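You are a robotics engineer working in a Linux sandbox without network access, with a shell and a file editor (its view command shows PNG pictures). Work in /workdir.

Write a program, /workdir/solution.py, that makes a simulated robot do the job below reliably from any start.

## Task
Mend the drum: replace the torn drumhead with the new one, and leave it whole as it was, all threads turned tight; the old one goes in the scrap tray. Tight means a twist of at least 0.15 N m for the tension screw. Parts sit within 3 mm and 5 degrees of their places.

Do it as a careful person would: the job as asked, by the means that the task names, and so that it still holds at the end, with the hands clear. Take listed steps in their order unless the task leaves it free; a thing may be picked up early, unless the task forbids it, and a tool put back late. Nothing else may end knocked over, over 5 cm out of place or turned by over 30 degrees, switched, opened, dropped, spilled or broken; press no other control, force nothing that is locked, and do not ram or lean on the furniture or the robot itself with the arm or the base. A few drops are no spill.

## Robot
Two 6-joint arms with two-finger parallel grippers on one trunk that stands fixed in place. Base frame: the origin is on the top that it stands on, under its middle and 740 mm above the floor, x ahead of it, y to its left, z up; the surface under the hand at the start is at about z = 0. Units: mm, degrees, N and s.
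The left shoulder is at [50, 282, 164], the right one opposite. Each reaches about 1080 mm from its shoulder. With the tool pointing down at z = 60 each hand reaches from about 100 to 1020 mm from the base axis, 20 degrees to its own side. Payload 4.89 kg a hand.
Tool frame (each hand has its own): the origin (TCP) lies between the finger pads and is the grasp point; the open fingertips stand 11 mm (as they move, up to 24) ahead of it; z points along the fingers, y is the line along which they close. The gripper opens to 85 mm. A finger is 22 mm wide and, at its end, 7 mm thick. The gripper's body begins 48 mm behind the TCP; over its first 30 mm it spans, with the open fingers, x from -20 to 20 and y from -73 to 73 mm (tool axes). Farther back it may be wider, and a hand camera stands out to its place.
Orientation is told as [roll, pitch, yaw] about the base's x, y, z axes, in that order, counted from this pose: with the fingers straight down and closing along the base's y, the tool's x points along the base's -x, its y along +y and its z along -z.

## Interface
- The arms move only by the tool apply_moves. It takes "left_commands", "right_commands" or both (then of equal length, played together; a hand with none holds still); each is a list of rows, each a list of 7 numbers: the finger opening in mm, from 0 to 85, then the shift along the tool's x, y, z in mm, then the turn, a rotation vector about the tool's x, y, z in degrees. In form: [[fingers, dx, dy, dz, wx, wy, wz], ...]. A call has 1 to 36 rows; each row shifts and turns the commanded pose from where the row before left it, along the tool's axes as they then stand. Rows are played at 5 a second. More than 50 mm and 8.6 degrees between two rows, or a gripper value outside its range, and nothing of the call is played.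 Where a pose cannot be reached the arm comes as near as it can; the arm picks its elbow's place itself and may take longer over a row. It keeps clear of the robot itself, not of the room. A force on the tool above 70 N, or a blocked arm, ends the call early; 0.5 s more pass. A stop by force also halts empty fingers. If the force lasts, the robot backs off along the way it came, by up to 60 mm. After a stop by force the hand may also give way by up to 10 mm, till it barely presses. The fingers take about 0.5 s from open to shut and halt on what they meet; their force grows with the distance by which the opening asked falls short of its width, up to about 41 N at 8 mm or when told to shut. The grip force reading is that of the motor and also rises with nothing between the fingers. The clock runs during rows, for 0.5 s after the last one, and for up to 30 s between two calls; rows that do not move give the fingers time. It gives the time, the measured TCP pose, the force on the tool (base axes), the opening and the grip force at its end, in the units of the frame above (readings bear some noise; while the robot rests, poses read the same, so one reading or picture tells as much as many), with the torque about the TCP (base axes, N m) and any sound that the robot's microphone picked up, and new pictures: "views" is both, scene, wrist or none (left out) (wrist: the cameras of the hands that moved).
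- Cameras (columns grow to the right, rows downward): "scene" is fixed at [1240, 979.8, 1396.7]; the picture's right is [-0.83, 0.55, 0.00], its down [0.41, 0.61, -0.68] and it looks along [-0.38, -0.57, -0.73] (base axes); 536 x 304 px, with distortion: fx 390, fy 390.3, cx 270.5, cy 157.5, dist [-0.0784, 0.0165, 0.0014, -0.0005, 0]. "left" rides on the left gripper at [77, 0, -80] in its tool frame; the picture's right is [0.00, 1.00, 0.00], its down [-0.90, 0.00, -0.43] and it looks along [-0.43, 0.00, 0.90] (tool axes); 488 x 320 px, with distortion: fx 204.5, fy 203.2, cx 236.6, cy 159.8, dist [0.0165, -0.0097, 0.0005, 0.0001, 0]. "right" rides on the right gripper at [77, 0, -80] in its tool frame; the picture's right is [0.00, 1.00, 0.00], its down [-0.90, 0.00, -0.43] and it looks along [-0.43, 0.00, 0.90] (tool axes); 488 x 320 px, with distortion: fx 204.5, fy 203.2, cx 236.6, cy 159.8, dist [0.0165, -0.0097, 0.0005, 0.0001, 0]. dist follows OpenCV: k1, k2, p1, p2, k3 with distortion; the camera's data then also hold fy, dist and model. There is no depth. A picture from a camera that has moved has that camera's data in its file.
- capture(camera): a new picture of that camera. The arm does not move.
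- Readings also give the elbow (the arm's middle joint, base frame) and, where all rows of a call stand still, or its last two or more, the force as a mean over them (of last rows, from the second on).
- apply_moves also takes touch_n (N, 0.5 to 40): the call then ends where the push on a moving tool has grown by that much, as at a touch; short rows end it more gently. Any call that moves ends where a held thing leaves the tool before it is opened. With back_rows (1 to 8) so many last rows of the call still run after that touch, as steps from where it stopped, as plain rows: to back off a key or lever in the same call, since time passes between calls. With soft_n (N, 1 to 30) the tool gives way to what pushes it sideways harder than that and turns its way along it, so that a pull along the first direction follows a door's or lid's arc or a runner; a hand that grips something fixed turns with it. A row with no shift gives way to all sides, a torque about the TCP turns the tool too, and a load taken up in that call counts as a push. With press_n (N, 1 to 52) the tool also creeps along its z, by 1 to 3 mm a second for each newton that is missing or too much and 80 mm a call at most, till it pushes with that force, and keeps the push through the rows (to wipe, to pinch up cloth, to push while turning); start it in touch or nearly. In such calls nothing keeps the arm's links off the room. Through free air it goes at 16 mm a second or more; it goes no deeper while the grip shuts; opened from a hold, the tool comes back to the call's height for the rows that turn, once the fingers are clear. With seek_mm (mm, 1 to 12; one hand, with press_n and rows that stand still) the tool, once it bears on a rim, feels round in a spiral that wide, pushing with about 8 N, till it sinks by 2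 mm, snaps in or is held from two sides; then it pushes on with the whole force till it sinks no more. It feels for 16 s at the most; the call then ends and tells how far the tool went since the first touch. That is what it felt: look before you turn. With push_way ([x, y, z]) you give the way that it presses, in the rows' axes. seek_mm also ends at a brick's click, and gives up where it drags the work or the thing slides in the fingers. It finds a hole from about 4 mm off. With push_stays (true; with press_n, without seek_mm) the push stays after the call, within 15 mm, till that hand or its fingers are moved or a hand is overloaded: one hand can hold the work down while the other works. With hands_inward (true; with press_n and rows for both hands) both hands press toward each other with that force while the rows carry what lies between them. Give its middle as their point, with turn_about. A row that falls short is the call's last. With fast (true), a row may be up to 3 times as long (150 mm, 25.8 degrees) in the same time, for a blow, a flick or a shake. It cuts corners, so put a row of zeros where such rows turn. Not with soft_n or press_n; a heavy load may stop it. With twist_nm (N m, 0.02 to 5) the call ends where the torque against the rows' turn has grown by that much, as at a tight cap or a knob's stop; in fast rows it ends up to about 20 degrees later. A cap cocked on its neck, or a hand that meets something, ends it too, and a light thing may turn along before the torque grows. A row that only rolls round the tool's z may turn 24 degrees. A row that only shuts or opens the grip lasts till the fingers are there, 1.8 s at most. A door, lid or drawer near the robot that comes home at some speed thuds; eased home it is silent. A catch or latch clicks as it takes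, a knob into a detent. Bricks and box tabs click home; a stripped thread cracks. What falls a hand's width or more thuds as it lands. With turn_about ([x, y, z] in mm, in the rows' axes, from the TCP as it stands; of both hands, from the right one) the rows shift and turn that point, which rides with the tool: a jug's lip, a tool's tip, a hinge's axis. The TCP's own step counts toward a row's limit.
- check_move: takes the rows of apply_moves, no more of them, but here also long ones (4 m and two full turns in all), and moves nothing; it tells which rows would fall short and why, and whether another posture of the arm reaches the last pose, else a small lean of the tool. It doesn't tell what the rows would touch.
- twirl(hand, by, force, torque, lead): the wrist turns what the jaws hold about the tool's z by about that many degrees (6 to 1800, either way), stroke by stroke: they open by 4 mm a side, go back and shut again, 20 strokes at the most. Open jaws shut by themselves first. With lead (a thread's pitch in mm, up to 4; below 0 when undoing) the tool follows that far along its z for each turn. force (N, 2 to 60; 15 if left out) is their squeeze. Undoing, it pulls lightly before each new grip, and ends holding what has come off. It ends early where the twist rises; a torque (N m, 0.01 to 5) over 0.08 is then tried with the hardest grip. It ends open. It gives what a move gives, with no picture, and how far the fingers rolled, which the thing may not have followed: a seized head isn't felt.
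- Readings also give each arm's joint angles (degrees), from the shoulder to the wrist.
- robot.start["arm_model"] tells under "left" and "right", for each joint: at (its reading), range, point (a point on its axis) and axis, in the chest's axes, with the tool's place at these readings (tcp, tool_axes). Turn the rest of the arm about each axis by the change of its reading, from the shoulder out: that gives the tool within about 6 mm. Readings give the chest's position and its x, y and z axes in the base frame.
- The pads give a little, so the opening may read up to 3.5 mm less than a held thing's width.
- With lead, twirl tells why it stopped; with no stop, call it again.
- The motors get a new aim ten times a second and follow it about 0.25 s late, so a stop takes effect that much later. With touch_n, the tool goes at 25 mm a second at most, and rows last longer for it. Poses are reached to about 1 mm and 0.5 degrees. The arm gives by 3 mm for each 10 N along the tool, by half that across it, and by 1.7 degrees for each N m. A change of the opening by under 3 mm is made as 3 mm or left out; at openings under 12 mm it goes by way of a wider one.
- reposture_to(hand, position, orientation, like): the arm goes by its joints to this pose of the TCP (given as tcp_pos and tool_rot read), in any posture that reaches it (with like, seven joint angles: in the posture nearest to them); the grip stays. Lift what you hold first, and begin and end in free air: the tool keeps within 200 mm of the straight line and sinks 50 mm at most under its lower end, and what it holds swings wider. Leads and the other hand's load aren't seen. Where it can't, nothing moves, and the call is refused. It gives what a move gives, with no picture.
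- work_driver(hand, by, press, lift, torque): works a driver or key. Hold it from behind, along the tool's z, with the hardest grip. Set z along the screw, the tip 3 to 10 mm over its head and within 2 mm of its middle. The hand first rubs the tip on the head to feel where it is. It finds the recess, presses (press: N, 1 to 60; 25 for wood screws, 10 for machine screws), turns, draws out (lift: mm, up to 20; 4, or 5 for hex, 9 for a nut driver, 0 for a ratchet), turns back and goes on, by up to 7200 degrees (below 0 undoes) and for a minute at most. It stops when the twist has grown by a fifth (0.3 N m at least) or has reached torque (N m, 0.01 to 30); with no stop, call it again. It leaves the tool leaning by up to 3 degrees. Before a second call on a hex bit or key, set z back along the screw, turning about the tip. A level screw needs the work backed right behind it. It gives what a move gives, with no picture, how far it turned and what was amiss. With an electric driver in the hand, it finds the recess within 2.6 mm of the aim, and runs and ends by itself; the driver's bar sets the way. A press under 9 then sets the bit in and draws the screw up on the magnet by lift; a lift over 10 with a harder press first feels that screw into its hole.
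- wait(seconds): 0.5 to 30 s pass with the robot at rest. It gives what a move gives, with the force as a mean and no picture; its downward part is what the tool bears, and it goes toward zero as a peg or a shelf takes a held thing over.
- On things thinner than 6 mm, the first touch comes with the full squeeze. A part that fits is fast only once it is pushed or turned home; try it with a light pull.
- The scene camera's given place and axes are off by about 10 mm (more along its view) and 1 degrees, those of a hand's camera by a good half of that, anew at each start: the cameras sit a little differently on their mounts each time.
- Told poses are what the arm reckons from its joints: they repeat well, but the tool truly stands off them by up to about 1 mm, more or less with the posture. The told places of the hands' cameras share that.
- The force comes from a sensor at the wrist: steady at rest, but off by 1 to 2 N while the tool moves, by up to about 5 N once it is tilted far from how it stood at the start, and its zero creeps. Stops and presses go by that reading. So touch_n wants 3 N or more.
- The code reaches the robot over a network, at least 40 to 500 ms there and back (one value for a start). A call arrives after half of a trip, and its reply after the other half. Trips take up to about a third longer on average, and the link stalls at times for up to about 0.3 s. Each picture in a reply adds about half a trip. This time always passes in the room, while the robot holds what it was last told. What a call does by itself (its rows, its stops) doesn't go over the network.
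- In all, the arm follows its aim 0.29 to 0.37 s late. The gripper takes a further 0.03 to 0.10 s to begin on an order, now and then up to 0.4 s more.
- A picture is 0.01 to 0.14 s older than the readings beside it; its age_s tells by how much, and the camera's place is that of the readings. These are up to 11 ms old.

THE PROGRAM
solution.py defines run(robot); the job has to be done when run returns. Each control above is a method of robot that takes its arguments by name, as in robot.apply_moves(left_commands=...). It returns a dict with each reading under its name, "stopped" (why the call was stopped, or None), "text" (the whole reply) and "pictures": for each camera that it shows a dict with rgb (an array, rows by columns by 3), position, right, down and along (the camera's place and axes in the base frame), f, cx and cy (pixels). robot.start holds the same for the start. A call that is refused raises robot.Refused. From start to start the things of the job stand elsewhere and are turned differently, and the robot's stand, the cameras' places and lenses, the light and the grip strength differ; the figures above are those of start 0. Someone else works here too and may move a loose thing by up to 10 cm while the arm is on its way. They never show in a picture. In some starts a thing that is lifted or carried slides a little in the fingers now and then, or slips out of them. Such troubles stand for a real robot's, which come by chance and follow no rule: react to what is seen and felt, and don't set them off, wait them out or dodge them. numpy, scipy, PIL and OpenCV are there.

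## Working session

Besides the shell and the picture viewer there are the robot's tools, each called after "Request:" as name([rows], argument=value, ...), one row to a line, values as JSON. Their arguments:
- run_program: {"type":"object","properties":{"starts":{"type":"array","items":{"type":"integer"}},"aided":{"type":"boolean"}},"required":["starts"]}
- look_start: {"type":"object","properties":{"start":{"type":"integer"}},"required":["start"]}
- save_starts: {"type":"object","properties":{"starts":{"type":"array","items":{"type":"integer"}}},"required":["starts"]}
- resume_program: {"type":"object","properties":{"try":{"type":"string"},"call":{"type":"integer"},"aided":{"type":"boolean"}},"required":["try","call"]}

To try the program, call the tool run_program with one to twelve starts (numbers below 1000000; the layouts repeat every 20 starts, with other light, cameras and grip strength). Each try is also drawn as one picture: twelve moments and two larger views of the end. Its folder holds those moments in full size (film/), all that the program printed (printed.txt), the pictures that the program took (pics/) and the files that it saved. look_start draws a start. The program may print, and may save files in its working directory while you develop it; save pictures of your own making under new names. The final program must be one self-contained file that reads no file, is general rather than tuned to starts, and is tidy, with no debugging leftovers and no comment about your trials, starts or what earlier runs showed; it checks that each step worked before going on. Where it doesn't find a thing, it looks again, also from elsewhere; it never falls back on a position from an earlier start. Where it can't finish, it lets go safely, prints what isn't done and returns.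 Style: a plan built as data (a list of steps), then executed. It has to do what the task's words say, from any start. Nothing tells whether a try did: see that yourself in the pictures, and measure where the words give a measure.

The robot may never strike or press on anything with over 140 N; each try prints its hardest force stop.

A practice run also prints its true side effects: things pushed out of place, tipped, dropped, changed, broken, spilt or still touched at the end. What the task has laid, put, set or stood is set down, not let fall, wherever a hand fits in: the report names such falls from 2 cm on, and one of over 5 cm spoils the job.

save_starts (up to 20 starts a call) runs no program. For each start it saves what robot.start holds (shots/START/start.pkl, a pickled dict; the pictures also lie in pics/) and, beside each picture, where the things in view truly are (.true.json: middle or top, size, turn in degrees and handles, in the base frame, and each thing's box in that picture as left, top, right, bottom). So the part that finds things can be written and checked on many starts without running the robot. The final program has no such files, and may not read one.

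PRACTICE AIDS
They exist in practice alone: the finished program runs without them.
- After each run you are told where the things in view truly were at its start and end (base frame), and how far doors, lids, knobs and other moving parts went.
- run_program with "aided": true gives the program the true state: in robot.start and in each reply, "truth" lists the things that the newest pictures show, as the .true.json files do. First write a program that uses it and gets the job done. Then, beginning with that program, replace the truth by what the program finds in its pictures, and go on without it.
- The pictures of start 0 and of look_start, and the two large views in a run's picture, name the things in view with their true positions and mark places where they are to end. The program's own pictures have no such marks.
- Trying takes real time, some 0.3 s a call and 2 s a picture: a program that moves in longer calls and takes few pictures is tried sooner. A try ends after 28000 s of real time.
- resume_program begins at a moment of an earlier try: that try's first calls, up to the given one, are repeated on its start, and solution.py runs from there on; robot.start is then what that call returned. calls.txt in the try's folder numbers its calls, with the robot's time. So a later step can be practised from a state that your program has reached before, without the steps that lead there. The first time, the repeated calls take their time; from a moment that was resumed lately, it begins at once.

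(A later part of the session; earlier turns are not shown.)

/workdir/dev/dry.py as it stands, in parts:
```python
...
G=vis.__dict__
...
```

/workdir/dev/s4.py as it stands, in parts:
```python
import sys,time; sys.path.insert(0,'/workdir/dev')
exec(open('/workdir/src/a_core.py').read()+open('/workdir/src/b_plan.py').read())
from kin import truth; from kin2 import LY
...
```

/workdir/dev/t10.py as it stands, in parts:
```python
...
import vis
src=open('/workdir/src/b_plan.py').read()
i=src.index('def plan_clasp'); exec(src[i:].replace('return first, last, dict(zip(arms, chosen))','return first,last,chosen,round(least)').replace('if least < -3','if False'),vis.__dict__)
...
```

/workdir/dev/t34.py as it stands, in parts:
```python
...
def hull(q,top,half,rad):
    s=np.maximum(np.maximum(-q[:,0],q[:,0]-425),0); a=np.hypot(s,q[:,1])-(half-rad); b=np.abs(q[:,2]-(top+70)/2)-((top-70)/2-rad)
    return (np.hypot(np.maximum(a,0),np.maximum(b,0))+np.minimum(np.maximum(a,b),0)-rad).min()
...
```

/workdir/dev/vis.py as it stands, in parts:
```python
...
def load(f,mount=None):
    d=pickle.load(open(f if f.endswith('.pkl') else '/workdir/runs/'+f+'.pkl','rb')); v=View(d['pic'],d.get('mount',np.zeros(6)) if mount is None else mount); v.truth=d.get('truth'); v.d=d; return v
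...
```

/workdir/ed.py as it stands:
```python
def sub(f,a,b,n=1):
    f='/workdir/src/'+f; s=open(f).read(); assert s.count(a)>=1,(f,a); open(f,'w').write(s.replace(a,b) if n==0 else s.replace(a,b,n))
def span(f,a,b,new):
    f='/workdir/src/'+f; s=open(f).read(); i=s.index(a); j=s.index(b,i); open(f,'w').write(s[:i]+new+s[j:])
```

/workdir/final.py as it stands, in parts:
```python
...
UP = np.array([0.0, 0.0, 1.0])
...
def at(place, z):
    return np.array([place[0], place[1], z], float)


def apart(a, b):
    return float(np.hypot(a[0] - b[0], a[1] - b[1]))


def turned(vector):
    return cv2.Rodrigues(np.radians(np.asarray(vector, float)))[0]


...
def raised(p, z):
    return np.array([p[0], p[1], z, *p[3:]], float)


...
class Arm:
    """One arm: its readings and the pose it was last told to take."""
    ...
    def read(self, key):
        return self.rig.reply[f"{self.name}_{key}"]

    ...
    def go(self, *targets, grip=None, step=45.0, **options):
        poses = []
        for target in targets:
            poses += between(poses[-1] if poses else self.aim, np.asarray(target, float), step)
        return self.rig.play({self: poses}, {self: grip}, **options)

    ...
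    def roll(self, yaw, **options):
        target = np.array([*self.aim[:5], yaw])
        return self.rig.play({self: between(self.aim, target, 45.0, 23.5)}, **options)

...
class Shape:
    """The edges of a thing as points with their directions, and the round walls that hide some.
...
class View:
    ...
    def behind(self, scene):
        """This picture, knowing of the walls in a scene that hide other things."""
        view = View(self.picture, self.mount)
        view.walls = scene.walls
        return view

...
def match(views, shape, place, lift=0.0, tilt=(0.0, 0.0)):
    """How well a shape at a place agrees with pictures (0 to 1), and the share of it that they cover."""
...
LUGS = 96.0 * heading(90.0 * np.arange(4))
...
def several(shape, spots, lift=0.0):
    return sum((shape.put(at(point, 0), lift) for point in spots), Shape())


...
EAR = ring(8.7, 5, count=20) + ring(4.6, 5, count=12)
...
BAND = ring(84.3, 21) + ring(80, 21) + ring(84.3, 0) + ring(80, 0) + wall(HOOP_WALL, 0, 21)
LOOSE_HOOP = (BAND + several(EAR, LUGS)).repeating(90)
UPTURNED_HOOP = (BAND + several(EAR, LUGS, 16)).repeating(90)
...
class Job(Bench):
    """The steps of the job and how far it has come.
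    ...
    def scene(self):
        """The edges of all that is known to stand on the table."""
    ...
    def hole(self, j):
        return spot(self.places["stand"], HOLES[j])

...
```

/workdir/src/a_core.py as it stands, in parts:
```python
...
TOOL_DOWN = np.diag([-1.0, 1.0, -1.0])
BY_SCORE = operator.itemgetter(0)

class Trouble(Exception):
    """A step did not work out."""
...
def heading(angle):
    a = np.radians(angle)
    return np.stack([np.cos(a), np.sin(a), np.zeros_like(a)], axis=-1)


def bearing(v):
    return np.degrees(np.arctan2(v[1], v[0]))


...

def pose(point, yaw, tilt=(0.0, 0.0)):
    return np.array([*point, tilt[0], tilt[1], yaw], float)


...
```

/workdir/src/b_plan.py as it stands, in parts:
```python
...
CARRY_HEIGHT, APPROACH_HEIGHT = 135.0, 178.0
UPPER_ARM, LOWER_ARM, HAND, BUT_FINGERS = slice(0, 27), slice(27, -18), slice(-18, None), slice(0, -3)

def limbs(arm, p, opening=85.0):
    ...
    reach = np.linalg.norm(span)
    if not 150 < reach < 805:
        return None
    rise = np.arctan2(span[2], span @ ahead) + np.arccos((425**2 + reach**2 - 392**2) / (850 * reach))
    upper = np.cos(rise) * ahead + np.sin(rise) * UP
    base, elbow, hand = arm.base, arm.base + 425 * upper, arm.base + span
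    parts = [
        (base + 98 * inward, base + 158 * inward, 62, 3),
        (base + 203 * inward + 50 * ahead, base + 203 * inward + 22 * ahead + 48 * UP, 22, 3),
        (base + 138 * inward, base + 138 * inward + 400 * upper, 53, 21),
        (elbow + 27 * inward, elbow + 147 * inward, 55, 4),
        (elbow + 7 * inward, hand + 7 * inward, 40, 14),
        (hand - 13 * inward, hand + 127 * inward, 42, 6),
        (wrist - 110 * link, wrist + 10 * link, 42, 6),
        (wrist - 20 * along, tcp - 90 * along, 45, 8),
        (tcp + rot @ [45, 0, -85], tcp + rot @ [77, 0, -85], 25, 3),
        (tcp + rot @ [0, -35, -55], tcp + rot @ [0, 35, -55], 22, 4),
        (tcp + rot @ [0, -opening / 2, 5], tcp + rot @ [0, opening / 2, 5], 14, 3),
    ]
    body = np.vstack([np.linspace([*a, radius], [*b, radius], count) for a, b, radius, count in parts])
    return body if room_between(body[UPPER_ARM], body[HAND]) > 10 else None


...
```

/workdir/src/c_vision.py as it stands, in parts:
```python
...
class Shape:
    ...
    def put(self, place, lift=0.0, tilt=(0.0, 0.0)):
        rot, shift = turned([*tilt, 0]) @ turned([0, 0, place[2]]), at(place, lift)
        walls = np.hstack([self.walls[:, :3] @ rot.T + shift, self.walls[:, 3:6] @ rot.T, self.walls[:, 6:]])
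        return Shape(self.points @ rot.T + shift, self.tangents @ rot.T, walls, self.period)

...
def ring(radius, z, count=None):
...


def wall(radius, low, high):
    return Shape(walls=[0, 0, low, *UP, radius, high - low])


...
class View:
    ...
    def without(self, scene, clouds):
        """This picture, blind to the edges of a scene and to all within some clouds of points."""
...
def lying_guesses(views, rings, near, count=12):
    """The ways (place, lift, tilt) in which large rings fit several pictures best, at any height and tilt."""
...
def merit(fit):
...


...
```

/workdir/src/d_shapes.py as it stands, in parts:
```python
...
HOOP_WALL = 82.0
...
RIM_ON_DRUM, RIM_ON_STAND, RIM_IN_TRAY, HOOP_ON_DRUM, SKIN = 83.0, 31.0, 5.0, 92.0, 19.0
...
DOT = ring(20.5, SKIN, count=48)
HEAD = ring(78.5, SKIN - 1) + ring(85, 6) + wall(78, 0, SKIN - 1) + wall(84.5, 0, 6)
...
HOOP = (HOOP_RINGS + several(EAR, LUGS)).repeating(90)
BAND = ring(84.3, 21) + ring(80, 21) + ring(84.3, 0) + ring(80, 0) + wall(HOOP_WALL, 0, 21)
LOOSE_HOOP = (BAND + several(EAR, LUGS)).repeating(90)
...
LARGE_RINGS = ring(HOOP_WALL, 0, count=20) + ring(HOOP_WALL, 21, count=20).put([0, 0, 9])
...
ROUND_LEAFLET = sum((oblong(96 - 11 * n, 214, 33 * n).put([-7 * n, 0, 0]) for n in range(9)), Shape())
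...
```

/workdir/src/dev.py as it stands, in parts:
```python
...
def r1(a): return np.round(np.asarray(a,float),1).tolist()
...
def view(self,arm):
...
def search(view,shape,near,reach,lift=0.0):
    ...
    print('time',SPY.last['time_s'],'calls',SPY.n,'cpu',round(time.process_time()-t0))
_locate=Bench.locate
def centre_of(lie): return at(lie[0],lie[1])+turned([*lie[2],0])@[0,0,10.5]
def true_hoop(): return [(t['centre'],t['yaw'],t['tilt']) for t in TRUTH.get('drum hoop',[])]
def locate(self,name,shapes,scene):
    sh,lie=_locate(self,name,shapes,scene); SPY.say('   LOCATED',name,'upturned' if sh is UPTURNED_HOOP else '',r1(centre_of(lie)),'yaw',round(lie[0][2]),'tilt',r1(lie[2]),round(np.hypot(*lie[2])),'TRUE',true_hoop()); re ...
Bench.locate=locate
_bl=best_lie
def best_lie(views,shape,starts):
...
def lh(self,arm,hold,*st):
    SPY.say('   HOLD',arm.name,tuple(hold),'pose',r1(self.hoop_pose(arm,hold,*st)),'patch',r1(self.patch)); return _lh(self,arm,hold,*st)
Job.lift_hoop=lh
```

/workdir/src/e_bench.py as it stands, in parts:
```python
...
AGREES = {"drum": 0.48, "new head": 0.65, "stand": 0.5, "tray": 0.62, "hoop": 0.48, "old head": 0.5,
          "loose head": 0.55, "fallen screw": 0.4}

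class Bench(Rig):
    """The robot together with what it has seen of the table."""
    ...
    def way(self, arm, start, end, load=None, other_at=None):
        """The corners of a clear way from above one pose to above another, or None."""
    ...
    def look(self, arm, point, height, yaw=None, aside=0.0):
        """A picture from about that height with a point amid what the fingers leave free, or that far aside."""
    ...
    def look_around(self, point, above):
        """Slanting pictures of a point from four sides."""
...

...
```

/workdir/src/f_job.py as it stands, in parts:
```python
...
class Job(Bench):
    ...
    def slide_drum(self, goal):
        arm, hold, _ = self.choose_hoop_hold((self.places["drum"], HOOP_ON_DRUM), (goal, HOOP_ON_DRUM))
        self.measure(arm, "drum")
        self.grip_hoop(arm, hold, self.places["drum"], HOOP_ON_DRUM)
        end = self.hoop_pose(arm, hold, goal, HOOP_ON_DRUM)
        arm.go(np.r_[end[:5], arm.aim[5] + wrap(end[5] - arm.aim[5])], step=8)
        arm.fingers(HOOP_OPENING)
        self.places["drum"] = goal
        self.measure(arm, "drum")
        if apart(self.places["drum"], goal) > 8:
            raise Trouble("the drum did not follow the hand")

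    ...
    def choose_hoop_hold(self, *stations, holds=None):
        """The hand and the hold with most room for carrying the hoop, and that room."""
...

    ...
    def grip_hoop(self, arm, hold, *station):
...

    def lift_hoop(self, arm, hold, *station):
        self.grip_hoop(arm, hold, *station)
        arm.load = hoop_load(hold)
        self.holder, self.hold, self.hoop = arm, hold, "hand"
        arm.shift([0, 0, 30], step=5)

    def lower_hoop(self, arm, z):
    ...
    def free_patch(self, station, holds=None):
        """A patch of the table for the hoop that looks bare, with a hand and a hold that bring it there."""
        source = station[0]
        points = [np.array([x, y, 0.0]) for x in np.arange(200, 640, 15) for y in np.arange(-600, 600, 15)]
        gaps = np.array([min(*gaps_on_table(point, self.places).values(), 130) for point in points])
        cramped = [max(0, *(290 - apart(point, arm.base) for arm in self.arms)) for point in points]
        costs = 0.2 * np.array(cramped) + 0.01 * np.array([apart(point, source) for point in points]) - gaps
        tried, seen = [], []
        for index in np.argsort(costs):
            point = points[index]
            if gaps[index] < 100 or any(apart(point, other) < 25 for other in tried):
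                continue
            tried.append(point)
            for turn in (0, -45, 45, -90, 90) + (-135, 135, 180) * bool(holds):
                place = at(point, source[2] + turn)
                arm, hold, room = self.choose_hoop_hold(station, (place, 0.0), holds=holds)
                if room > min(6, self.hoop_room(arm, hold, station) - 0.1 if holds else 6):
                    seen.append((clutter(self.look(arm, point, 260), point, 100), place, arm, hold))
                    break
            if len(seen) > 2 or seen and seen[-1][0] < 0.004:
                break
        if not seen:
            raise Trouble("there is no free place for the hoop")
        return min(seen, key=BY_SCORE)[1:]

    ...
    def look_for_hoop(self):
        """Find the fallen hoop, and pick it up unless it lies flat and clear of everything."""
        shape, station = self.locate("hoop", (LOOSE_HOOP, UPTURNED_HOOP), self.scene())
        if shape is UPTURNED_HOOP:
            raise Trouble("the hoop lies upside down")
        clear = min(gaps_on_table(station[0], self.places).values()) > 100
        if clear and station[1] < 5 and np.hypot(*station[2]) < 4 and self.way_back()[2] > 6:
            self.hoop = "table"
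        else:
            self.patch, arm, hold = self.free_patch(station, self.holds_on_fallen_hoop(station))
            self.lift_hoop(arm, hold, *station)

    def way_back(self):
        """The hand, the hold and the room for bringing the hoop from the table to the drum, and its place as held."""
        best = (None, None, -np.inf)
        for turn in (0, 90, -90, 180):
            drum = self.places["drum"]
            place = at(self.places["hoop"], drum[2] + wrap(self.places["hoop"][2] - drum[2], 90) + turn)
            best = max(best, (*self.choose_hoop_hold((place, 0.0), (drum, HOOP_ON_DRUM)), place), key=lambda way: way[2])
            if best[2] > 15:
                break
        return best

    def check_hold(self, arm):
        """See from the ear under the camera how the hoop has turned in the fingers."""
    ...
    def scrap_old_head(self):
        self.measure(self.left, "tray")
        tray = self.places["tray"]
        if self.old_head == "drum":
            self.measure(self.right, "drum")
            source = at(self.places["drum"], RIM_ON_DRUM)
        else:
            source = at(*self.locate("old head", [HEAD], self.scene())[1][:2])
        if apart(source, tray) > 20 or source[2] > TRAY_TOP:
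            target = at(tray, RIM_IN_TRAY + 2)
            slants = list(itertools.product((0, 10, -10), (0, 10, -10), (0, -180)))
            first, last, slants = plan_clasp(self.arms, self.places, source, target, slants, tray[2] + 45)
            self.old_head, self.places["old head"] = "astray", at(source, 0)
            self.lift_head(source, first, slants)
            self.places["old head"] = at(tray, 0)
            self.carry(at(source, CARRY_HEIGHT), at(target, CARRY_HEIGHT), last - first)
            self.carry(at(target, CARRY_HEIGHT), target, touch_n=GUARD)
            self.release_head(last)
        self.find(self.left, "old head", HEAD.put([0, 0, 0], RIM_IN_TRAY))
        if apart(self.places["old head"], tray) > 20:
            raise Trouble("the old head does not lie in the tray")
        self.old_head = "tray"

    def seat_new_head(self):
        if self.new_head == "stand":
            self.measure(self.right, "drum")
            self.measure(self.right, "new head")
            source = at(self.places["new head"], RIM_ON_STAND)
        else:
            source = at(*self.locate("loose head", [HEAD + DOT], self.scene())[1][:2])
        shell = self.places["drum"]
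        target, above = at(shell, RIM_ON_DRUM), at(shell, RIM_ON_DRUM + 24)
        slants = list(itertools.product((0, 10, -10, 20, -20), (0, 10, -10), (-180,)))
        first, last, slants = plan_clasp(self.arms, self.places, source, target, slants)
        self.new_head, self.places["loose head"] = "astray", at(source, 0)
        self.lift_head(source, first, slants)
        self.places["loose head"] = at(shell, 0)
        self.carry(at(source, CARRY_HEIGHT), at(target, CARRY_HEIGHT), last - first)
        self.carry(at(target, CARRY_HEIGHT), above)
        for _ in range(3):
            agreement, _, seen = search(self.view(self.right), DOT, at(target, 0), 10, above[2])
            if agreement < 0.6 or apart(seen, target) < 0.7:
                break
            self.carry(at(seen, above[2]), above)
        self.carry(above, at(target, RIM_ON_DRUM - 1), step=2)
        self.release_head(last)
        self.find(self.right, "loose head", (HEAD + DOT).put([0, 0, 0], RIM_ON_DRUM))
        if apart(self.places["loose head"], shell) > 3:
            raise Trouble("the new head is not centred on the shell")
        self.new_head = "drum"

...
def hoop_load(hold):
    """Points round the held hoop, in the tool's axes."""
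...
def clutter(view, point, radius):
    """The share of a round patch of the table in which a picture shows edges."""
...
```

```bash
cd /workdir/dev; cat dry.py | cut -c1-220; sed -i '/^import matplotlib/,$d' t34.py; cat >> t34.py <<'E'
print()
for r in moved:
    q=r[4]; g=np.array([hull(x[None],205,58,40) for x in q]); i=g.argmin()
    if g[i]<5: print(r[:4],q[i].round(),round(g[i]))
print('still')
for r in still:
    if hull(r[4],205,58,40)<-2:
        q=r[4]; g=np.array([hull(x[None],205,58,40) for x in q]); i=g.argmin(); print(r[:4],q[i].round(),round(g[i]))
E
python t34.py | sed -n '/^$/,$p'
```

```text
"""dry.py [n variants] [layouts..]: the whole plan with ideal seeing and feeling"""
import vis,sys,types,traceback
from vis import *
G=vis.__dict__
def layout(s,variant):
    rng=np.random.default_rng(1000*s+variant); P={n:tp(s,n) for n in TN}; P['leaflet']=np.array(LEAF[s],float)
    if variant:
        for n in TN: P[n]+=rng.normal(0,1.5,3)*[1,1,.3]
    if variant>1:
        for _ in range(200):
            n=rng.choice(list(TN)); q=P[n]+rng.uniform(30,100)*heading(rng.uniform(0,360))+[0,0,rng.uniform(-15,15)]
            g=gaps_on_table(q,P); g.pop(n); r={'drum':104,'new head':112,'tray':125,'stand':70}[n]
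            if min(g.values())>r+8: P[n]=q; P['moved']=n; break
    return P
class FV:
    def __init__(s,arm): s.p=arm.aim[:3]+axes(arm.aim)@[77,0,-80]; s.picture={'position':s.p}; s.mount=np.zeros(6)
    def camera(s): return s.p,None
def dry(a):
    s,variant=a; P=layout(s,variant); moved=P.pop('moved',''); log=[]; worst={}
    class R: start=Rb.start; Refused=KeyError
    J=Job(R); Arm_pose=Arm.pose; Arm.pose=property(lambda s:s.aim.copy()); step=['']; stats={'n':0}
    def play(self,paths,grips=None,**o):
        n=max(map(len,paths.values())); stats['n']+=1
        for arm,g in (grips or {}).items(): arm.grip=arm.grip if g is None else g
        for i in range(n):
            for arm,ps in paths.items(): arm.aim=np.array(ps[min(i,len(ps)-1)])
            if 'leaflet' in J.places and (i%3==0 or i==n-1):
                B={arm:limbs(arm,arm.aim) for arm in J.arms}
                for arm in paths:
                    r=J.room(arm,arm.aim,arm.load,J.other(arm).aim)
                    if r<worst.get(step[0],(5,))[0]: worst[step[0]]=(round(r),arm.name,np.round(arm.aim).tolist())
        return True
    Rig.play=play; Bench.view=lambda self,arm:FV(arm)
    def find(self,arm,name,shape,yaw=None):
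        if name in P and name!='drum': self.places[name]=P[name].copy()
        G['search']=lambda v,sh,near,*a:(1,1,self.places[name].copy()); r=_find(self,arm,name,shape,yaw); G['search']=lambda v,sh,near,*a:(1,1,near); return r
    Bench.find=find
    def survey(self):
        self.together({arm: pose([540, -arm.side * 220, 420], 0) for arm in self.arms}); self.places.update({k:v.copy() for k,v in P.items()})
        G['search']=lambda v,sh,near,*a:(1,1,near)
        for arm in (self.right,self.left): self.tune_camera(arm,[])
    G.update(refine=lambda v,sh,p,*a,**k:(np.array(p,float),0),match=lambda *a:(1,1),pinpoint=lambda v,sh,n,*a:(1,at(n,0)),clutter=lambda *a:0,calibrate=lambda *a:0)
    Arm.opening=property(lambda s:24 if 'screw' in step[0] else 4.8); Job.squeeze=lambda *a:8; Job.holds_fast=lambda *a:'put in' in step[0]
    tw=itertools.count(); Arm.twist=property(lambda s:0.2*next(tw)); Job.lower_hoop=lambda self,arm,z:(arm.go(raised(arm.aim,z+HOOP_GRIP)),0)[1]
    Job.turn=lambda self,arm,by,*a,**k:(arm.roll(arm.aim[5]+by),'tighten' not in step[0])[1]
    res='ok'
    for name,action,*args in PLAN:
        step[0]=name
        try: (survey if action is Job.survey else action)(J,*args)
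        except Trouble as e:
            tb=traceback.extract_tb(e.__traceback__); res=f'FAIL {name}: {e} '+'>'.join(t.name for t in tb[1:])
            t=e.__traceback__
            while t.tb_next: t=t.tb_next
            loc=t.tb_frame.f_locals; res+=' '+str({k:np.round(loc[k]).tolist() for k in('start','end','point') if k in loc}); break
    Arm.pose=Arm_pose
    return f"{s}.{variant} {moved} {res} {'shift %d'%apart(J.drum_stood,J.drum_goal) if hasattr(J,'drum_goal') else ''} hoop {np.round(J.places.get('hoop',[0,0])[:2]).tolist()} {worst or ''}"
_find=Bench.find
_sd=Job.slide_drum
def sd(self,goal):
    self.__dict__.setdefault('drum_goal',goal); _sd(self,goal)
Job.slide_drum=sd
LX={0:(200,0),1:(201,1),2:(200,0),3:(203,0),4:(198,2),5:(199,1),6:(200,-1),7:(198,-1),8:(205,0),9:(197,-1),10:(200,0),11:(199,-1),12:(197,-1),13:(200,0),14:(197,2),15:(200,0),16:(199,0),17:(207,0),18:(197,-1),19:(199,0)}
LEAF={s:(LX[s][0],LY[s],LX[s][1]) for s in range(20)}
if __name__=='__main__':
    vs=eval(sys.argv[1]); ls=list(map(int,sys.argv[2:])) or range(20)
    with ProcessPoolExecutor(2,max_tasks_per_child=None) as ex:
        for r in ex.map(dry,[(s,v) for v in vs for s in ls]): print(r,flush=True)

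('/024_start30', 207, 219, array([4., 0., 1.])) [103.   9. 203.] -2
('/024_start30', 219, 232, array([6., 2., 1.])) [105.  17. 204.] -1
('/024_start38', 272, 290, array([ 7., -2.,  2.])) [ 90. -45. 186.] -6
('/024_start47', 281, 301, array([-2., -1.,  0.])) [158.  42.  83.] -3
('032_start109', 249, 262, array([13., -4.,  3.])) [104. -17. 197.] -8
('032_start110', 252, 269, array([ 7., -2.,  2.])) [106. -14. 201.] -4
('034_start129', 241, 259, array([ 5., -1.,  2.])) [104.  15. 196.] -9
('034_start129', 303, 319, array([ 5., -1.,  1.])) [113.  -4. 195.] -10
('034_start129', 349, 364, array([2., 0., 1.])) [113.   2. 197.] -8
still
('/024_start33', 24, 67, array([0., 0., 0.])) [138.  53. 118.] -5
('/024_start33', 270, 290, array([0., 0., 0.])) [112.  50. 172.] -7
('/024_start33', 290, 300, array([0., 0., 0.])) [134.  55. 122.] -3
('/024_start33', 331, 387, array([0., 0., 0.])) [138.  53. 118.] -5
('/024_start33', 516, 586, array([0., 0., 0.])) [138.  55. 118.] -3
('/024_start34', 277, 287, array([0., 0., 0.])) [165.  53. 103.] -4
('/024_start47', 301, 314, array([0., 0., 0.])) [158.  34.  83.] -8
('032_start109', 244, 249, array([1., 0., 1.])) [102.  31. 195.] -7
('032_start109', 314, 330, array([0., 0., 0.])) [116.   7. 197.] -8
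('032_start110', 231, 246, array([1., 0., 0.])) [104.  20. 201.] -4
('032_start110', 319, 334, array([0., 0., 0.])) [111.  20. 202.] -3
('032_start110', 344, 363, array([0., 0., 0.])) [113.  -5. 202.] -3
('032_start110', 363, 380, array([0., 0., 0.])) [113.  -4. 202.] -3
('034_start122', 38, 78, array([0., 0., 0.])) [253.  49. 180.] -5
('034_start129', 259, 276, array([0., 0., 0.])) [106.  27. 197.] -7
('034_start129', 282, 303, array([0., 0., 0.])) [119.  46. 186.] -5
('034_start129', 391, 407, array([0., 0., 0.])) [117.   3. 197.] -8
```

```bash
cd /workdir; cat > /tmp/e4.py <<'E'
import sys; sys.path.insert(0,'/workdir')
from ed import *
sub('b_plan.py','''        (base + 203 * inward + 50 * ahead, base + 203 * inward + 22 * ahead + 48 * UP, 22, 3),
''','''        (base + 166 * inward, base + 166 * inward + 300 * upper, 40, 13),
''')
sub('b_plan.py','slice(0, 27), slice(27, -18)','slice(0, 37), slice(37, -18)')
sub('b_plan.py','[0, -35, -55], tcp + rot @ [0, 35, -55]','[0, -45, -55], tcp + rot @ [0, 45, -55]')
E
python /tmp/e4.py; cd dev; python - <<'E'
s=open('dry.py').read()
a=s.index("    G.update(refine"); b=s.index("    res='ok'")
s=s[:a]+'''    G.update(refine=lambda v,sh,p,*a,**k:(np.array(p,float),0,(0,0)),match=lambda *a:(1,1),pinpoint=lambda v,sh,n,*a:(1,at(n,0)),clutter=lambda *a:0,calibrate=lambda *a:0,screw_in_hole=lambda v,hole,*a:apart(hole,J.hole(J.hole_of[cur[0]]))<1)
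    cur=[0]
    Arm.opening=property(lambda s:24 if 'screw' in step[0] else 4.8); Job.squeeze=lambda *a:8; Job.holds_fast=lambda *a:'put in' in step[0]
    tw=itertools.count(); Arm.twist=property(lambda s:0.2*next(tw)); Job.lower_hoop=lambda self,arm,z:(arm.go(raised(arm.aim,z+35.5)),0)[1]
    def turn(self,arm,k,by,*a,**o): arm.roll(arm.aim[5]+by); self.tops[k]+=3*by/360; return False
    Job.turn=turn; Job.try_thread=lambda *a:True
'''+s[b:]
s=s.replace("        step[0]=name\n","        step[0]=name; cur[0]=args[0] if args else 0\n").replace("worst.get(step[0],(5,))","worst.get(step[0],(4,))")
s=s.replace("for arm,g in (grips or {}).items(): arm.grip=arm.grip if g is None else g","for arm,g in (grips or {}).items():\n            if g is not None: arm.grip,arm.least_opening,arm.load=g,0,None")
open('dry.py','w').write(s)
E
export OMP_NUM_THREADS=1; time python dry.py [0] 2>&1 | cut -c1-330
```

```text
0.0  ok  hoop [576.0, -76.0] 
1.0  ok shift 110 hoop [559.0, -130.0] 
2.0  ok shift 19 hoop [584.0, -105.0] 
3.0  ok  hoop [468.0, -37.0] 
4.0  ok  hoop [604.0, -97.0] 
5.0  ok  hoop [557.0, -11.0] 
6.0  ok  hoop [504.0, -89.0] 
7.0  ok shift 30 hoop [611.0, -110.0] 
8.0  ok  hoop [585.0, -147.0] 
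9.0  ok  hoop [574.0, 29.0] 
10.0  ok  hoop [581.0, -44.0] 
11.0  ok  hoop [540.0, -55.0] 
12.0  ok  hoop [470.0, -98.0] 
13.0  ok shift 20 hoop [592.0, -99.0] 
14.0  ok  hoop [537.0, -86.0] 
15.0  ok  hoop [498.0, -110.0] {'lay the hoop aside': (1, 'left', [312.0, 212.0, 238.0, 0.0, 0.0, -99.0])}
16.0  ok  hoop [514.0, -63.0] 
17.0  ok  hoop [506.0, -72.0] 
18.0  ok shift 140 hoop [549.0, -101.0] {'lay the hoop aside': (4, 'left', [327.0, 231.0, 238.0, 0.0, 0.0, 80.0])}
19.0  ok shift 29 hoop [579.0, -94.0] 
real	7m48.114s
user	14m48.908s
sys	0m0.201s
```

```bash
cd /workdir; f(){ awk -v a=$2 -v b=$3 '/^#/{n=substr($1,2)+0} n>=a&&n<=b' runs/$1/log.txt | sed 's/ T \[[^]]*\]//; s/[][,()]//g; s/.crew. [-0-9. ]*//g' | sed "s/'//g; s/\.0 / /g" | cut -c1-190; }; f 034_start126 273 296; echo; grep -h "view" runs/034_start129/log.txt | grep -o "^#[0-9]*\|'new', \[[^]]*\]" | paste - - 2>/dev/null | awk '{k=$3 $4; if(k!=p) print; p=k}' | head
```

```text
#273 view v0273l drum 504 -90 50 57 0 new 433 -343 40 79 0 hoop 404 51 52 64 25 tor 504 -90 92 57 0 tand 508 85 23 102 0 tray 470 249 14 90 0
#274 t=632.3 l 401.5 -19 271.3 0 -0.2 -166.4 F 0 0.1 -0.5 o 13.9 0.1 
#275 view v0275l drum 504 -90 50 57 0 new 433 -343 40 79 0 hoop 404 51 52 64 25 tor 504 -90 92 57 0 tand 508 85 23 102 0 tray 470 249 14 90 0
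   lie 384 0.54 404.7 50.4 53.4 11 -22.0
   lie 384 0.4 404.7 50.5 53.6 11 -22.5
   LOCATED hoop  404.7 50.4 53.4 yaw 17 tilt 11 -22 25 TRUE 404 51 52 64 25
#276 t=647.1 l 228.2 265.8 258.5 0.3 0.2 -166.2 F -0.2 -0.3 0.1 o 13.9 0.1 
#277 view v0277l drum 504 -90 50 57 0 new 433 -343 40 79 0 hoop 404 51 52 64 25 tor 504 -90 92 57 0 tray 470 249 14 90 0 tand 508 85 23 102 0
   HOLD left 45 -90 22 pose 436.6 111.2 104.6 21 -1.9 -24.3 patch 245 270 -28.2
#278 t=651.9 l 435.2 102.3 229.5 20.3 7 -23.2 F -0.8 -0.5 -0.8 o 24.8 0 
#279 t=656.7 l 435.8 102.3 128 20 6.6 -23.4 F -0.1 -0.3 -0.2 o 24.8 0 {touch_n: 5.0}
#280 t=658.3 l 436.5 111.1 104.9 20 6.6 -23.4 F -0.9 -0.2 -0.3 o 24.8 0.1 {touch_n: 5.0}
#281 t=659.6 l 435.8 111.8 104 20.2 6.8 -23.9 F -1.83 1.21 -0.2 o 4.7 46.4 
#282 t=661.5 l 436.3 111.8 133.7 20.6 7 -23.9 F -2.9 1.7 -3.6 o 4.7 46.7 
#283 t=664.9 l 325.6 285.9 161.3 0.1 22 -73.3 F -0.7 -0.5 -2 o 4.7 46.3 
#284 t=669.7 l 326 285.3 58.2 0.1 22 -73.3 F -0.8 -0.6 -2.2 o 4.7 46.5 {touch_n: 5.0}
#285 t=674.2 l 326.5 285.5 34.7 0 22 -73.4 F -0.5 -0.7 -0.2 o 4.7 46.3 {touch_n: 5.0} stopped in row 20 left hand: TOUCH
#286 t=675.5 l 326.6 285.5 34.7 0 22 -73.3 F -0.4 -0.57 -0.21 o 24.8 0.1 
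#287 t=677.8 l 252 244.4 229.4 0.1 -0.1 -73.5 F -0.8 0.3 -0.7 o 24.8 0 
#288 view v0288l drum 504 -90 50 57 0 new 433 -343 40 79 0 hoop 246 269 10 19 0 tor 521 -104 104 56 13 tray 470 249 14 90 0 tand 508 85 23 102 0
   fit 150 0.81 1 246.7 268 -26.4 was 245 270 -28.2
== STEP drop 1 call 288 
#289 t=682.5 l 516 -121.7 269.9 0 0.2 -73.5 F -0.8 -0.1 -0.8 o 24.8 0 
#290 view v0290l drum 504 -90 50 57 0 new 433 -343 40 79 0 hoop 246 269 10 19 0 tor 521 -104 104 56 13 tand 508 85 23 102 0
   fit 150 0.44 0.5 390.7 -15.8 11.7 was 505.2 -90.2 11.8
#291 t=684.5 l 508.7 -100.7 389.6 0.1 -0.1 -73.5 F -0.5 -0.2 -0.1 o 24.8 0.1 
#292 view v0292l drum 504 -90 50 57 0 new 433 -343 40 79 0 hoop 246 269 10 19 0 tor 521 -104 104 56 13 tand 508 85 23 102 0
   fit 150 0.35 1 514.9 -102.4 20 was 505.2 -90.2 11.8
#293 t=687.6 l 538.4 -92.1 270.6 -0.3 -0.1 -3.2 F -0.2 -0.1 -0.3 o 24.8 0 
#294 view v0294l drum 504 -90 50 57 0 new 433 -343 40 79 0 hoop 246 269 10 19 0 tor 521 -104 104 56 13 tand 508 85 23 102 0 tray 470 249 14 90 0
   fit 150 0.46 0.47 390 -16.5 12 was 505.2 -90.2 11.8
#295 t=689.5 l 517.5 -91 390 0 0 -3.3 F -1.1 -0.5 -0.1 o 24.8 0 
#296 view v0296l drum 504 -90 50 57 0 new 433 -343 40 79 0 hoop 246 269 10 19 0 tor 521 -104 104 56 13 tand 508 85 23 102 0
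   fit 150 0.36 1 517.6 -99.4 18.6 was 505.2 -90.2 11.8

#2	'new', [445.0, -214.0, 40.0]
#272	'new', [412.0, -220.0, 40.0]
#362	'new', [413.0, -219.0, 40.0]
#487	'new', [413.0, -220.0, 40.0]
#517	'new', [412.0, -222.0, 40.0]
```

```bash
cd /workdir/dev; cat > t35.py <<'E'
from vis import *
import ast
def J(v):
    j=Job(Rb); j.__dict__.update(v.d['state']); return j
def cases(pat):
    for d in sorted(glob.glob(f'/workdir/runs/{pat}*')):
        names=[]; prev=''
        for l in open(d+'/log.txt'):
            if ' view ' in l: names.append(l.split()[2])
            if l.startswith('   lie 384') and not prev.startswith('   lie 384'):
                c,t=[ast.literal_eval(x) for x in re.findall(r'\[.*?\]',l)]
                yield d.split('/')[-1],names[-4:],c,t
            prev=l
EARS=several(EAR,LUGS); UPEARS=several(EAR,LUGS,16)
def one(a):
    run,ns,c,t=a
    V=[load(f'{run}/{n}') for n in ns]; j=J(V[0]); B=[v.behind(j.scene()) for v in V]
    o=np.array(c)-turned([*t,0])@[0,0,10.5]; out=[]
    for sh,E in ((LOOSE_HOOP,EARS),(UPTURNED_HOOP,UPEARS)):
        a,lie=best_lie(B,sh,[(at(o,0),o[2],t)])
        out+=[a,match(B,BAND,*lie)[0],match(B,E+Shape(walls=BAND.walls),*lie)[0]]
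    T=[(x['centre'],x['tilt']) for v in V for x in v.truth if x['name']=='drum hoop'][:1]
    return run,ns[0],np.round(out,2),c,T
if __name__=='__main__':
    with ProcessPoolExecutor(2) as ex:
        for r in ex.map(one,list(cases(sys.argv[1]))): print(*r)
E
OMP_NUM_THREADS=1 python t35.py 034; cd ..; grep -n -B12 -A3 "did not follow" runs/034_start122/log.txt | grep -v " view " | cut -c1-150
```

```text
034_start120 v0269r [0.66 0.76 0.51 0.55 0.76 0.25] [578.1, -77.3, 101.8] [([578.0, -76.0, 102.0], 0)]
034_start120 v0317l [0.54 0.63 0.37 0.42 0.63 0.06] [492.4, 85.6, 16.1] [([492.0, 85.0, 15.0], 3)]
034_start120 v0360l [0.57 0.61 0.49 0.43 0.6  0.15] [388.2, 146.6, 45.9] [([388.0, 146.0, 45.0], 10)]
034_start120 v0408r [0.65 0.7  0.56 0.47 0.71 0.1 ] [563.1, -59.2, 104.9] [([562.0, -57.0, 105.0], 16)]
034_start120 v0456r [0.63 0.72 0.5  0.49 0.74 0.15] [575.2, -77.0, 102.0] [([575.0, -75.0, 102.0], 0)]
034_start122 v0282l [0.67 0.71 0.58 0.56 0.68 0.36] [259.3, 253.8, 12.7] [([259.0, 253.0, 10.0], 0)]
034_start122 v0314l [0.67 0.72 0.6  0.56 0.68 0.37] [267.3, 252.0, 12.5] [([268.0, 251.0, 10.0], 0)]
034_start122 v0345r [0.58 0.7  0.29 0.46 0.7  0.1 ] [567.1, -41.6, 71.9] [([566.0, -40.0, 72.0], 51)]
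034_start122 v0393r [0.6  0.7  0.36 0.46 0.7  0.08] [517.2, -15.3, 64.0] [([516.0, -14.0, 63.0], 42)]
034_start122 v0453r [0.58 0.71 0.28 0.45 0.71 0.06] [546.8, -26.9, 67.3] [([546.0, -25.0, 68.0], 46)]
034_start126 v0269l [0.54 0.63 0.35 0.4  0.63 0.04] [404.7, 50.4, 53.4] [([404.0, 51.0, 52.0], 25)]
034_start129 v0280r [0.64 0.71 0.51 0.47 0.71 0.06] [595.1, -188.8, 13.0] [([597.0, -187.0, 15.0], 3)]
034_start129 v0325r [0.59 0.69 0.36 0.45 0.69 0.09] [553.5, -68.7, 66.3] [([555.0, -68.0, 68.0], 46)]
034_start129 v0370r [0.64 0.7  0.53 0.49 0.69 0.16] [579.1, -159.8, 12.5] [([581.0, -158.0, 15.0], 3)]
034_start129 v0413r [0.48 0.7  0.04 0.45 0.7  0.02] [411.1, -221.0, 30.8] [([573.0, 27.0, 102.0], 0)]
034_start129 v0429r [0.25 0.1  0.49 0.29 0.24 0.37] [716.2, -186.5, 63.4] [([573.0, 27.0, 102.0], 0)]
034_start129 v0446l [0.7  0.79 0.57 0.53 0.78 0.19] [573.6, 25.3, 102.0] [([573.0, 27.0, 102.0], 0)]
034_start129 v0495r [0.61 0.68 0.49 0.44 0.68 0.06] [545.6, -150.2, 33.9] [([548.0, -148.0, 36.0], 18)]
31-#25 t=59.8 l [584.2, -94.4, 306.0] [0.0, 0.0, 99.4] F [-0.2, 0.2, -0.4] T [-0.01, -0.02, 0.0] o 85.3 0.1 
33-   fit 150 0.75 1.0 [589.4, -123.4, -45.7] was [589.3, -125.4, -45.8]
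34-#27 t=62.0 l [671.2, -124.0, 229.3] [0.1, 0.1, 89.5] F [-0.4, -0.1, 0.2] T [0.01, -0.07, 0.02] o 25.2 0.0 
35-#28 t=65.8 l [671.6, -124.1, 152.9] [0.0, 0.1, 89.1] F [0.1, -0.6, 0.4] T [0.08, 0.01, 0.01] o 25.2 0.0 {'touch_n': 5.0}
36-#29 t=67.5 l [671.6, -124.3, 127.6] [0.0, 0.1, 89.1] F [0.3, -0.5, 0.2] T [0.09, 0.04, 0.01] o 25.2 0.1 {'touch_n': 5.0}
37-#30 t=68.8 l [671.2, -124.4, 127.5] [-0.3, -0.2, 89.4] F [-0.75, -1.01, 0.07] T [0.03, 0.03, 0.18] o 4.8 35.2 
38-#31 t=70.1 l [668.3, -109.0, 127.6] [-0.7, 0.1, 90.0] F [4.9, -6.2, -0.1] T [-0.03, -0.15, 0.49] o 5.4 36.1 
39-#32 t=72.3 l [668.6, -109.4, 127.2] [-0.6, 0.1, 90.6] F [-0.23, -0.72, -0.25] T [0.05, -0.04, 0.0] o 24.8 0.1 
40-#33 t=74.2 l [584.3, -75.3, 306.1] [-0.5, -0.3, 89.1] F [0.0, -0.2, -0.5] T [0.04, 0.01, 0.0] o 24.8 0.1 
42-   fit 150 0.73 1.0 [587.6, -114.9, -41.8] was [584.2, -106.1, -45.8]
43:!! TROUBLE Trouble('the drum did not follow the hand')
44-#35 t=75.5 l [584.6, -75.3, 305.9] [-0.3, -0.3, 89.1] F [0.06, -0.59, -0.58] T [0.07, 0.04, 0.0] o 24.8 0.0 
45-#36 t=76.4 r [339.7, -287.1, 399.8] [-0.1, -0.1, 0.1] F [0.31, 0.69, -0.35] T [-0.11, 0.06, -0.01] o 85.3 0.0 
46-== STEP take out screw 1 call 36 
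```

```bash
cd /workdir; cat > /tmp/e5.py <<'E'
import sys; sys.path.insert(0,'/workdir')
from ed import *
s=open('src/e_bench.py').read(); i=s.index('\n    def locate(self'); open('src/e_bench.py','w').write(s[:i])
sub('e_bench.py','''"loose head": 0.55, "fallen screw": 0.4}''','''"loose head": 0.55, "fallen screw": 0.4}''')
sub('d_shapes.py','''BAND = ring(84.3, 21) + ring(80, 21) + ring(84.3, 0) + ring(80, 0) + wall(HOOP_WALL, 0, 21)''',
'''BAND = sum((ring(radius, z, count=36) for radius in (80, 84.3) for z in (0, 21)), wall(HOOP_WALL, 0, 21))''')
sub('f_job.py','''    def survey(self):''','''    def notice_shifts(self, views):
        """Correct the places of things that pictures clearly show elsewhere."""
        for name in ("drum", "stand", "tray") + ("new head",) * (self.new_head == "stand"):
            shape, place = self.shape(name), self.places[name]
            fit = max((search(view, shape, place, 60) for view in views), key=merit)
            if merit(match(views, shape, fit[2])) > max(AGREES[name], merit(match(views, shape, place)) + 0.2):
                self.places[name] = fit[2]

    def locate(self, name, shapes, usual):
        """Find a large round thing that may lie at any height and askew, or else level at its usual (place, lift).

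        Gives which of some shapes it has, and how that lies: (place, lift, tilt).
        """
        leaflet, lookalikes = [ROUND_LEAFLET.put(self.places["leaflet"]).points], Shape()
        for offset in [np.zeros(3)] * 2 + [190 * heading(angle) for angle in range(0, 360, 60)]:
            near = np.clip(at(self.places[name] + offset, 40), (260, -480, 0), (640, 480, 40))
            views = self.look_around(near, 370)
            self.notice_shifts(views)
            scene = self.scene()
            blind = [view.without(scene + lookalikes, leaflet) for view in views]
            starts = [best_lie(blind, BAND, lying_guesses(blind, LARGE_RINGS, near))[1], (*usual, LEVEL)]
            agreement, (place, lift, tilt) = best_lie([view.behind(scene) for view in views], shapes[0], starts)
            if agreement < 0.25:
                continue
            views = [view.behind(scene) for view in self.look_around(at(place, lift), 230)]
            starts = [(place, lift, tilt)] + [(place, lift + more, LEVEL) for more in (0, -7, -14, 7)]
            agreement, lie, shape = max(((*best_lie(views, shape, starts), shape) for shape in shapes), key=BY_SCORE)
            if agreement > AGREES[name] - 0.05:
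                self.places[name] = lie[0]
                return shape, lie
            lookalikes += Shape(BAND.points, BAND.tangents).put(*starts[0])
        raise Trouble(f"the {name} was not found")

    def survey(self):''')
sub('a_core.py','BY_SCORE =','LEVEL = (0.0, 0.0)\nBY_SCORE =')
for f in('a_core.py','c_vision.py','f_job.py'): sub(f,'tilt=(0.0, 0.0)','tilt=LEVEL',0)
sub('f_job.py','''self.locate("hoop", (LOOSE_HOOP, UPTURNED_HOOP), self.scene())''','''self.locate("hoop", (LOOSE_HOOP, UPTURNED_HOOP), (self.places["drum"], HOOP_ON_DRUM))''')
sub('f_job.py','''self.locate("old head", [HEAD], self.scene())''','''self.locate("old head", [HEAD], (tray, RIM_IN_TRAY))''')
sub('f_job.py','''self.locate("loose head", [HEAD + DOT], self.scene())''','''self.locate("loose head", [HEAD + DOT], (self.places["drum"], RIM_ON_DRUM))''')
sub('f_job.py','''    def lift_hoop(self, arm, hold, *station):
        self.grip_hoop(arm, hold, *station)
        arm.load = hoop_load(hold)
        self.holder, self.hold, self.hoop = arm, hold, "hand"
        arm.shift([0, 0, 30], step=5)
''','''    def clearing_shift(self, station):
        """How the hoop must be drawn aside so that it catches under no lug and no head's rim when it is lifted."""
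        points, shift = LOOSE_HOOP.put(*station).points, np.zeros(3)
        eaves = [("drum", 108, RIM_ON_DRUM)] + [("new head", 93, RIM_ON_STAND)] * (self.new_head == "stand")
        for name, radius, height in eaves:
            below = points[points[:, 2] < height + 3, :2] - self.places[name][:2]
            overlap = radius - np.linalg.norm(below, axis=1).min(initial=radius)
            shift += overlap * heading(bearing(station[0] - self.places[name]))
        return shift

    def lift_hoop(self, arm, hold, *station):
        self.grip_hoop(arm, hold, *station)
        arm.load = hoop_load(hold)
        self.holder, self.hold, self.hoop = arm, hold, "hand"
        aside = arm.aim + np.r_[self.clearing_shift(station) + 5 * UP, 0, 0, 0]
        arm.go(aside, raised(aside, aside[2] + 25), step=5)
''')
span('f_job.py','''            for turn in (0, -45, 45, -90, 90) + (-135''','''            if len(seen) > 2 or''','''            best = (None, None, -np.inf)
            for turn in (0, -45, 45, -90, 90) + (-135, 135, 180) * bool(holds):
                place = at(point, source[2] + turn)
                best = max(best, (*self.choose_hoop_hold(station, (place, 0.0), holds=holds), place), key=lambda way: way[2])
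                if best[2] > min(15, at_source - 1):
                    break
            arm, hold, room, place = best
            if room > min(6, at_source - 1):
                seen.append((clutter(self.look(arm, point, 260), point, 100), place, arm, hold))
''')
sub('f_job.py','''        source = station[0]
        points = [np.array([x, y, 0.0])''','''        source, at_source = station[0], self.choose_hoop_hold(station, holds=holds)[2]
        points = [np.array([x, y, 0.0])''')
sub('f_job.py','''        if apart(self.places["drum"], goal) > 8:''','''        if apart(self.places["drum"], goal) > 12:''')
sub('dev.py','_locate=Bench.locate','_locate=Job.locate'); sub('dev.py','Bench.locate=locate','Job.locate=locate')
sub('dev.py',"'patch',r1(self.patch));","'patch',r1(self.patch),'aside',r1(self.clearing_shift(st)));")
E
python /tmp/e5.py; ./mk.sh src/dev.py v/exp_hoop.py; cd dev; sed -i 's/lie 384/lie 384/' t35.py; OMP_NUM_THREADS=1 python t35.py 034 | cut -c1-60; cat > t36.py <<'E'
from t35 import *
def far_cases(pat):
    for d in sorted(glob.glob(f'/workdir/runs/{pat}*')):
        names=[]; prev=''
        for l in open(d+'/log.txt'):
            if ' view ' in l: names.append(l.split()[2])
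            if re.match(r'   lie (256|144)',l): yield d.split('/')[-1],names[-4:]
def far(a):
    run,ns=a; V=[load(f'{run}/{n}') for n in ns]; j=J(V[0]); t0=time.time(); P0={k:v.copy() for k,v in j.places.items()}
    j.notice_shifts(V); scene=j.scene(); leaflet=[ROUND_LEAFLET.put(j.places["leaflet"]).points]
    near=np.clip(at(j.places['hoop'],40),(260,-480,0),(640,480,40))
    blind=[v.without(scene,leaflet) for v in V]; a0,l0=best_lie(blind,BAND,lying_guesses(blind,LARGE_RINGS,near))
    op=[v.behind(scene) for v in V]; r=[best_lie(op,LOOSE_HOOP,[s]) for s in (l0,(j.places['drum'],HOOP_ON_DRUM,LEVEL))]
    lie=max(r,key=BY_SCORE)[1]
    T=[(x['centre'],x['tilt']) for v in V for x in v.truth if x['name']=='drum hoop'][:1]
    return run,ns[0],np.round([a0,r[0][0],r[1][0]],2),(at(lie[0],lie[1])+turned([*lie[2],0])@[0,0,10.5]).round(),round(np.hypot(*lie[2])),T,{k:(j.places[k]-v).round() for k,v in P0.items() if apart(v,j.places[k])>0},round(time.time()-t0)
if __name__=='__main__':
    with ProcessPoolExecutor(2) as ex:
        for r in ex.map(far,list(far_cases(sys.argv[1]))): print(*r)
E
OMP_NUM_THREADS=1 python t36.py 034
```

```text
034_start120 v0269r [0.63 0.78 0.51 0.62 0.74 0.53] [578.1, 
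034_start120 v0317l [0.5  0.64 0.37 0.34 0.64 0.06] [492.4, 
034_start120 v0360l [0.56 0.63 0.5  0.33 0.61 0.08] [388.2, 
034_start120 v0408r [0.63 0.7  0.56 0.39 0.72 0.1 ] [563.1, 
034_start120 v0456r [0.61 0.74 0.5  0.57 0.67 0.5 ] [575.2, 
034_start122 v0282l [0.66 0.72 0.59 0.61 0.59 0.62] [259.3, 
034_start122 v0314l [0.66 0.72 0.6  0.6  0.58 0.63] [267.3, 
034_start122 v0345r [0.53 0.71 0.3  0.37 0.69 0.1 ] [567.1, 
034_start122 v0393r [0.55 0.69 0.36 0.37 0.71 0.07] [517.2, 
034_start122 v0453r [0.52 0.7  0.29 0.37 0.72 0.08] [546.8, 
034_start126 v0269l [0.49 0.63 0.35 0.33 0.63 0.06] [404.7, 
034_start129 v0280r [0.61 0.72 0.51 0.54 0.57 0.52] [595.1, 
034_start129 v0325r [0.56 0.69 0.4  0.35 0.69 0.07] [553.5, 
034_start129 v0370r [0.62 0.7  0.53 0.43 0.69 0.19] [579.1, 
034_start129 v0413r [0.38 0.71 0.03 0.36 0.71 0.03] [411.1, 
034_start129 v0429r [0.3  0.12 0.48 0.21 0.2  0.21] [716.2, 
034_start129 v0446l [0.67 0.8  0.57 0.63 0.72 0.57] [573.6, 
034_start129 v0495r [0.59 0.69 0.49 0.35 0.68 0.06] [545.6, 
034_start120 v0260l [0.56 0.45 0.62] [578. -76. 103.] 1 [([578.0, -76.0, 102.0], 0)] {} 12
034_start120 v0308r [0.63 0.37 0.66] [577. -76.  81.] 2 [([492.0, 85.0, 15.0], 3)] {} 12
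034_start120 v0352l [0.64 0.56 0.38] [388. 146.  47.] 9 [([388.0, 146.0, 45.0], 10)] {} 12
034_start120 v0399l [0.75 0.66 0.42] [563. -58. 106.] 16 [([562.0, -57.0, 105.0], 16)] {'tray': array([2., 3., 0.])} 12
034_start120 v0447l [0.46 0.31 0.59] [576. -76. 102.] 3 [([575.0, -75.0, 102.0], 0)] {'tray': array([2., 3., 1.])} 12
034_start122 v0274l [0.7  0.6  0.31] [259. 252.  12.] 3 [([259.0, 253.0, 10.0], 0)] {} 12
034_start122 v0306l [0.67 0.61 0.45] [268. 251.  13.] 3 [([268.0, 251.0, 10.0], 0)] {} 11
034_start122 v0337r [0.79 0.53 0.27] [567. -42.  74.] 50 [([566.0, -40.0, 72.0], 51)] {} 12
034_start122 v0385r [0.72 0.48 0.65] [ 586. -116.   80.] 1 [([516.0, -14.0, 63.0], 42)] {} 12
034_start122 v0444l [0.72 0.55 0.32] [545. -25.  75.] 45 [([546.0, -25.0, 68.0], 46)] {} 13
034_start126 v0260r [0.6  0.51 0.73] [503. -90.  79.] 1 [([404.0, 51.0, 52.0], 25)] {} 13
034_start129 v0272r [0.66 0.55 0.72] [571.  26.  74.] 0 [([597.0, -187.0, 15.0], 3)] {'new head': array([-33.,  -6.,   0.])} 13
034_start129 v0317r [0.77 0.58 0.35] [555. -68.  67.] 45 [([555.0, -68.0, 68.0], 46)] {'new head': array([-31.,  -5.,   0.])} 12
034_start129 v0362r [0.73 0.65 0.72] [571.  26.  75.] 1 [([581.0, -158.0, 15.0], 3)] {'new head': array([-33.,  -5.,   0.])} 13
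034_start129 v0405r [0.65 0.68 0.68] [572.  24.  98.] 1 [([573.0, 27.0, 102.0], 0)] {'new head': array([-32.,  -5.,   0.])} 13
034_start129 v0421r [0.53 0.48 0.68] [572.  25.  99.] 2 [([573.0, 27.0, 102.0], 0)] {'new head': array([-32.,  -4.,   0.])} 13
034_start129 v0438l [0.64 0.7  0.7 ] [575.  26. 102.] 1 [([573.0, 27.0, 102.0], 0)] {'new head': array([-29.,  -4.,   0.]), 'stand': array([4., 1., 0.])} 13
034_start129 v0487r [0.7  0.54 0.74] [571.  25.  75.] 1 [([548.0, -148.0, 36.0], 18)] {'new head': array([-32.,  -6.,   0.])} 12
```

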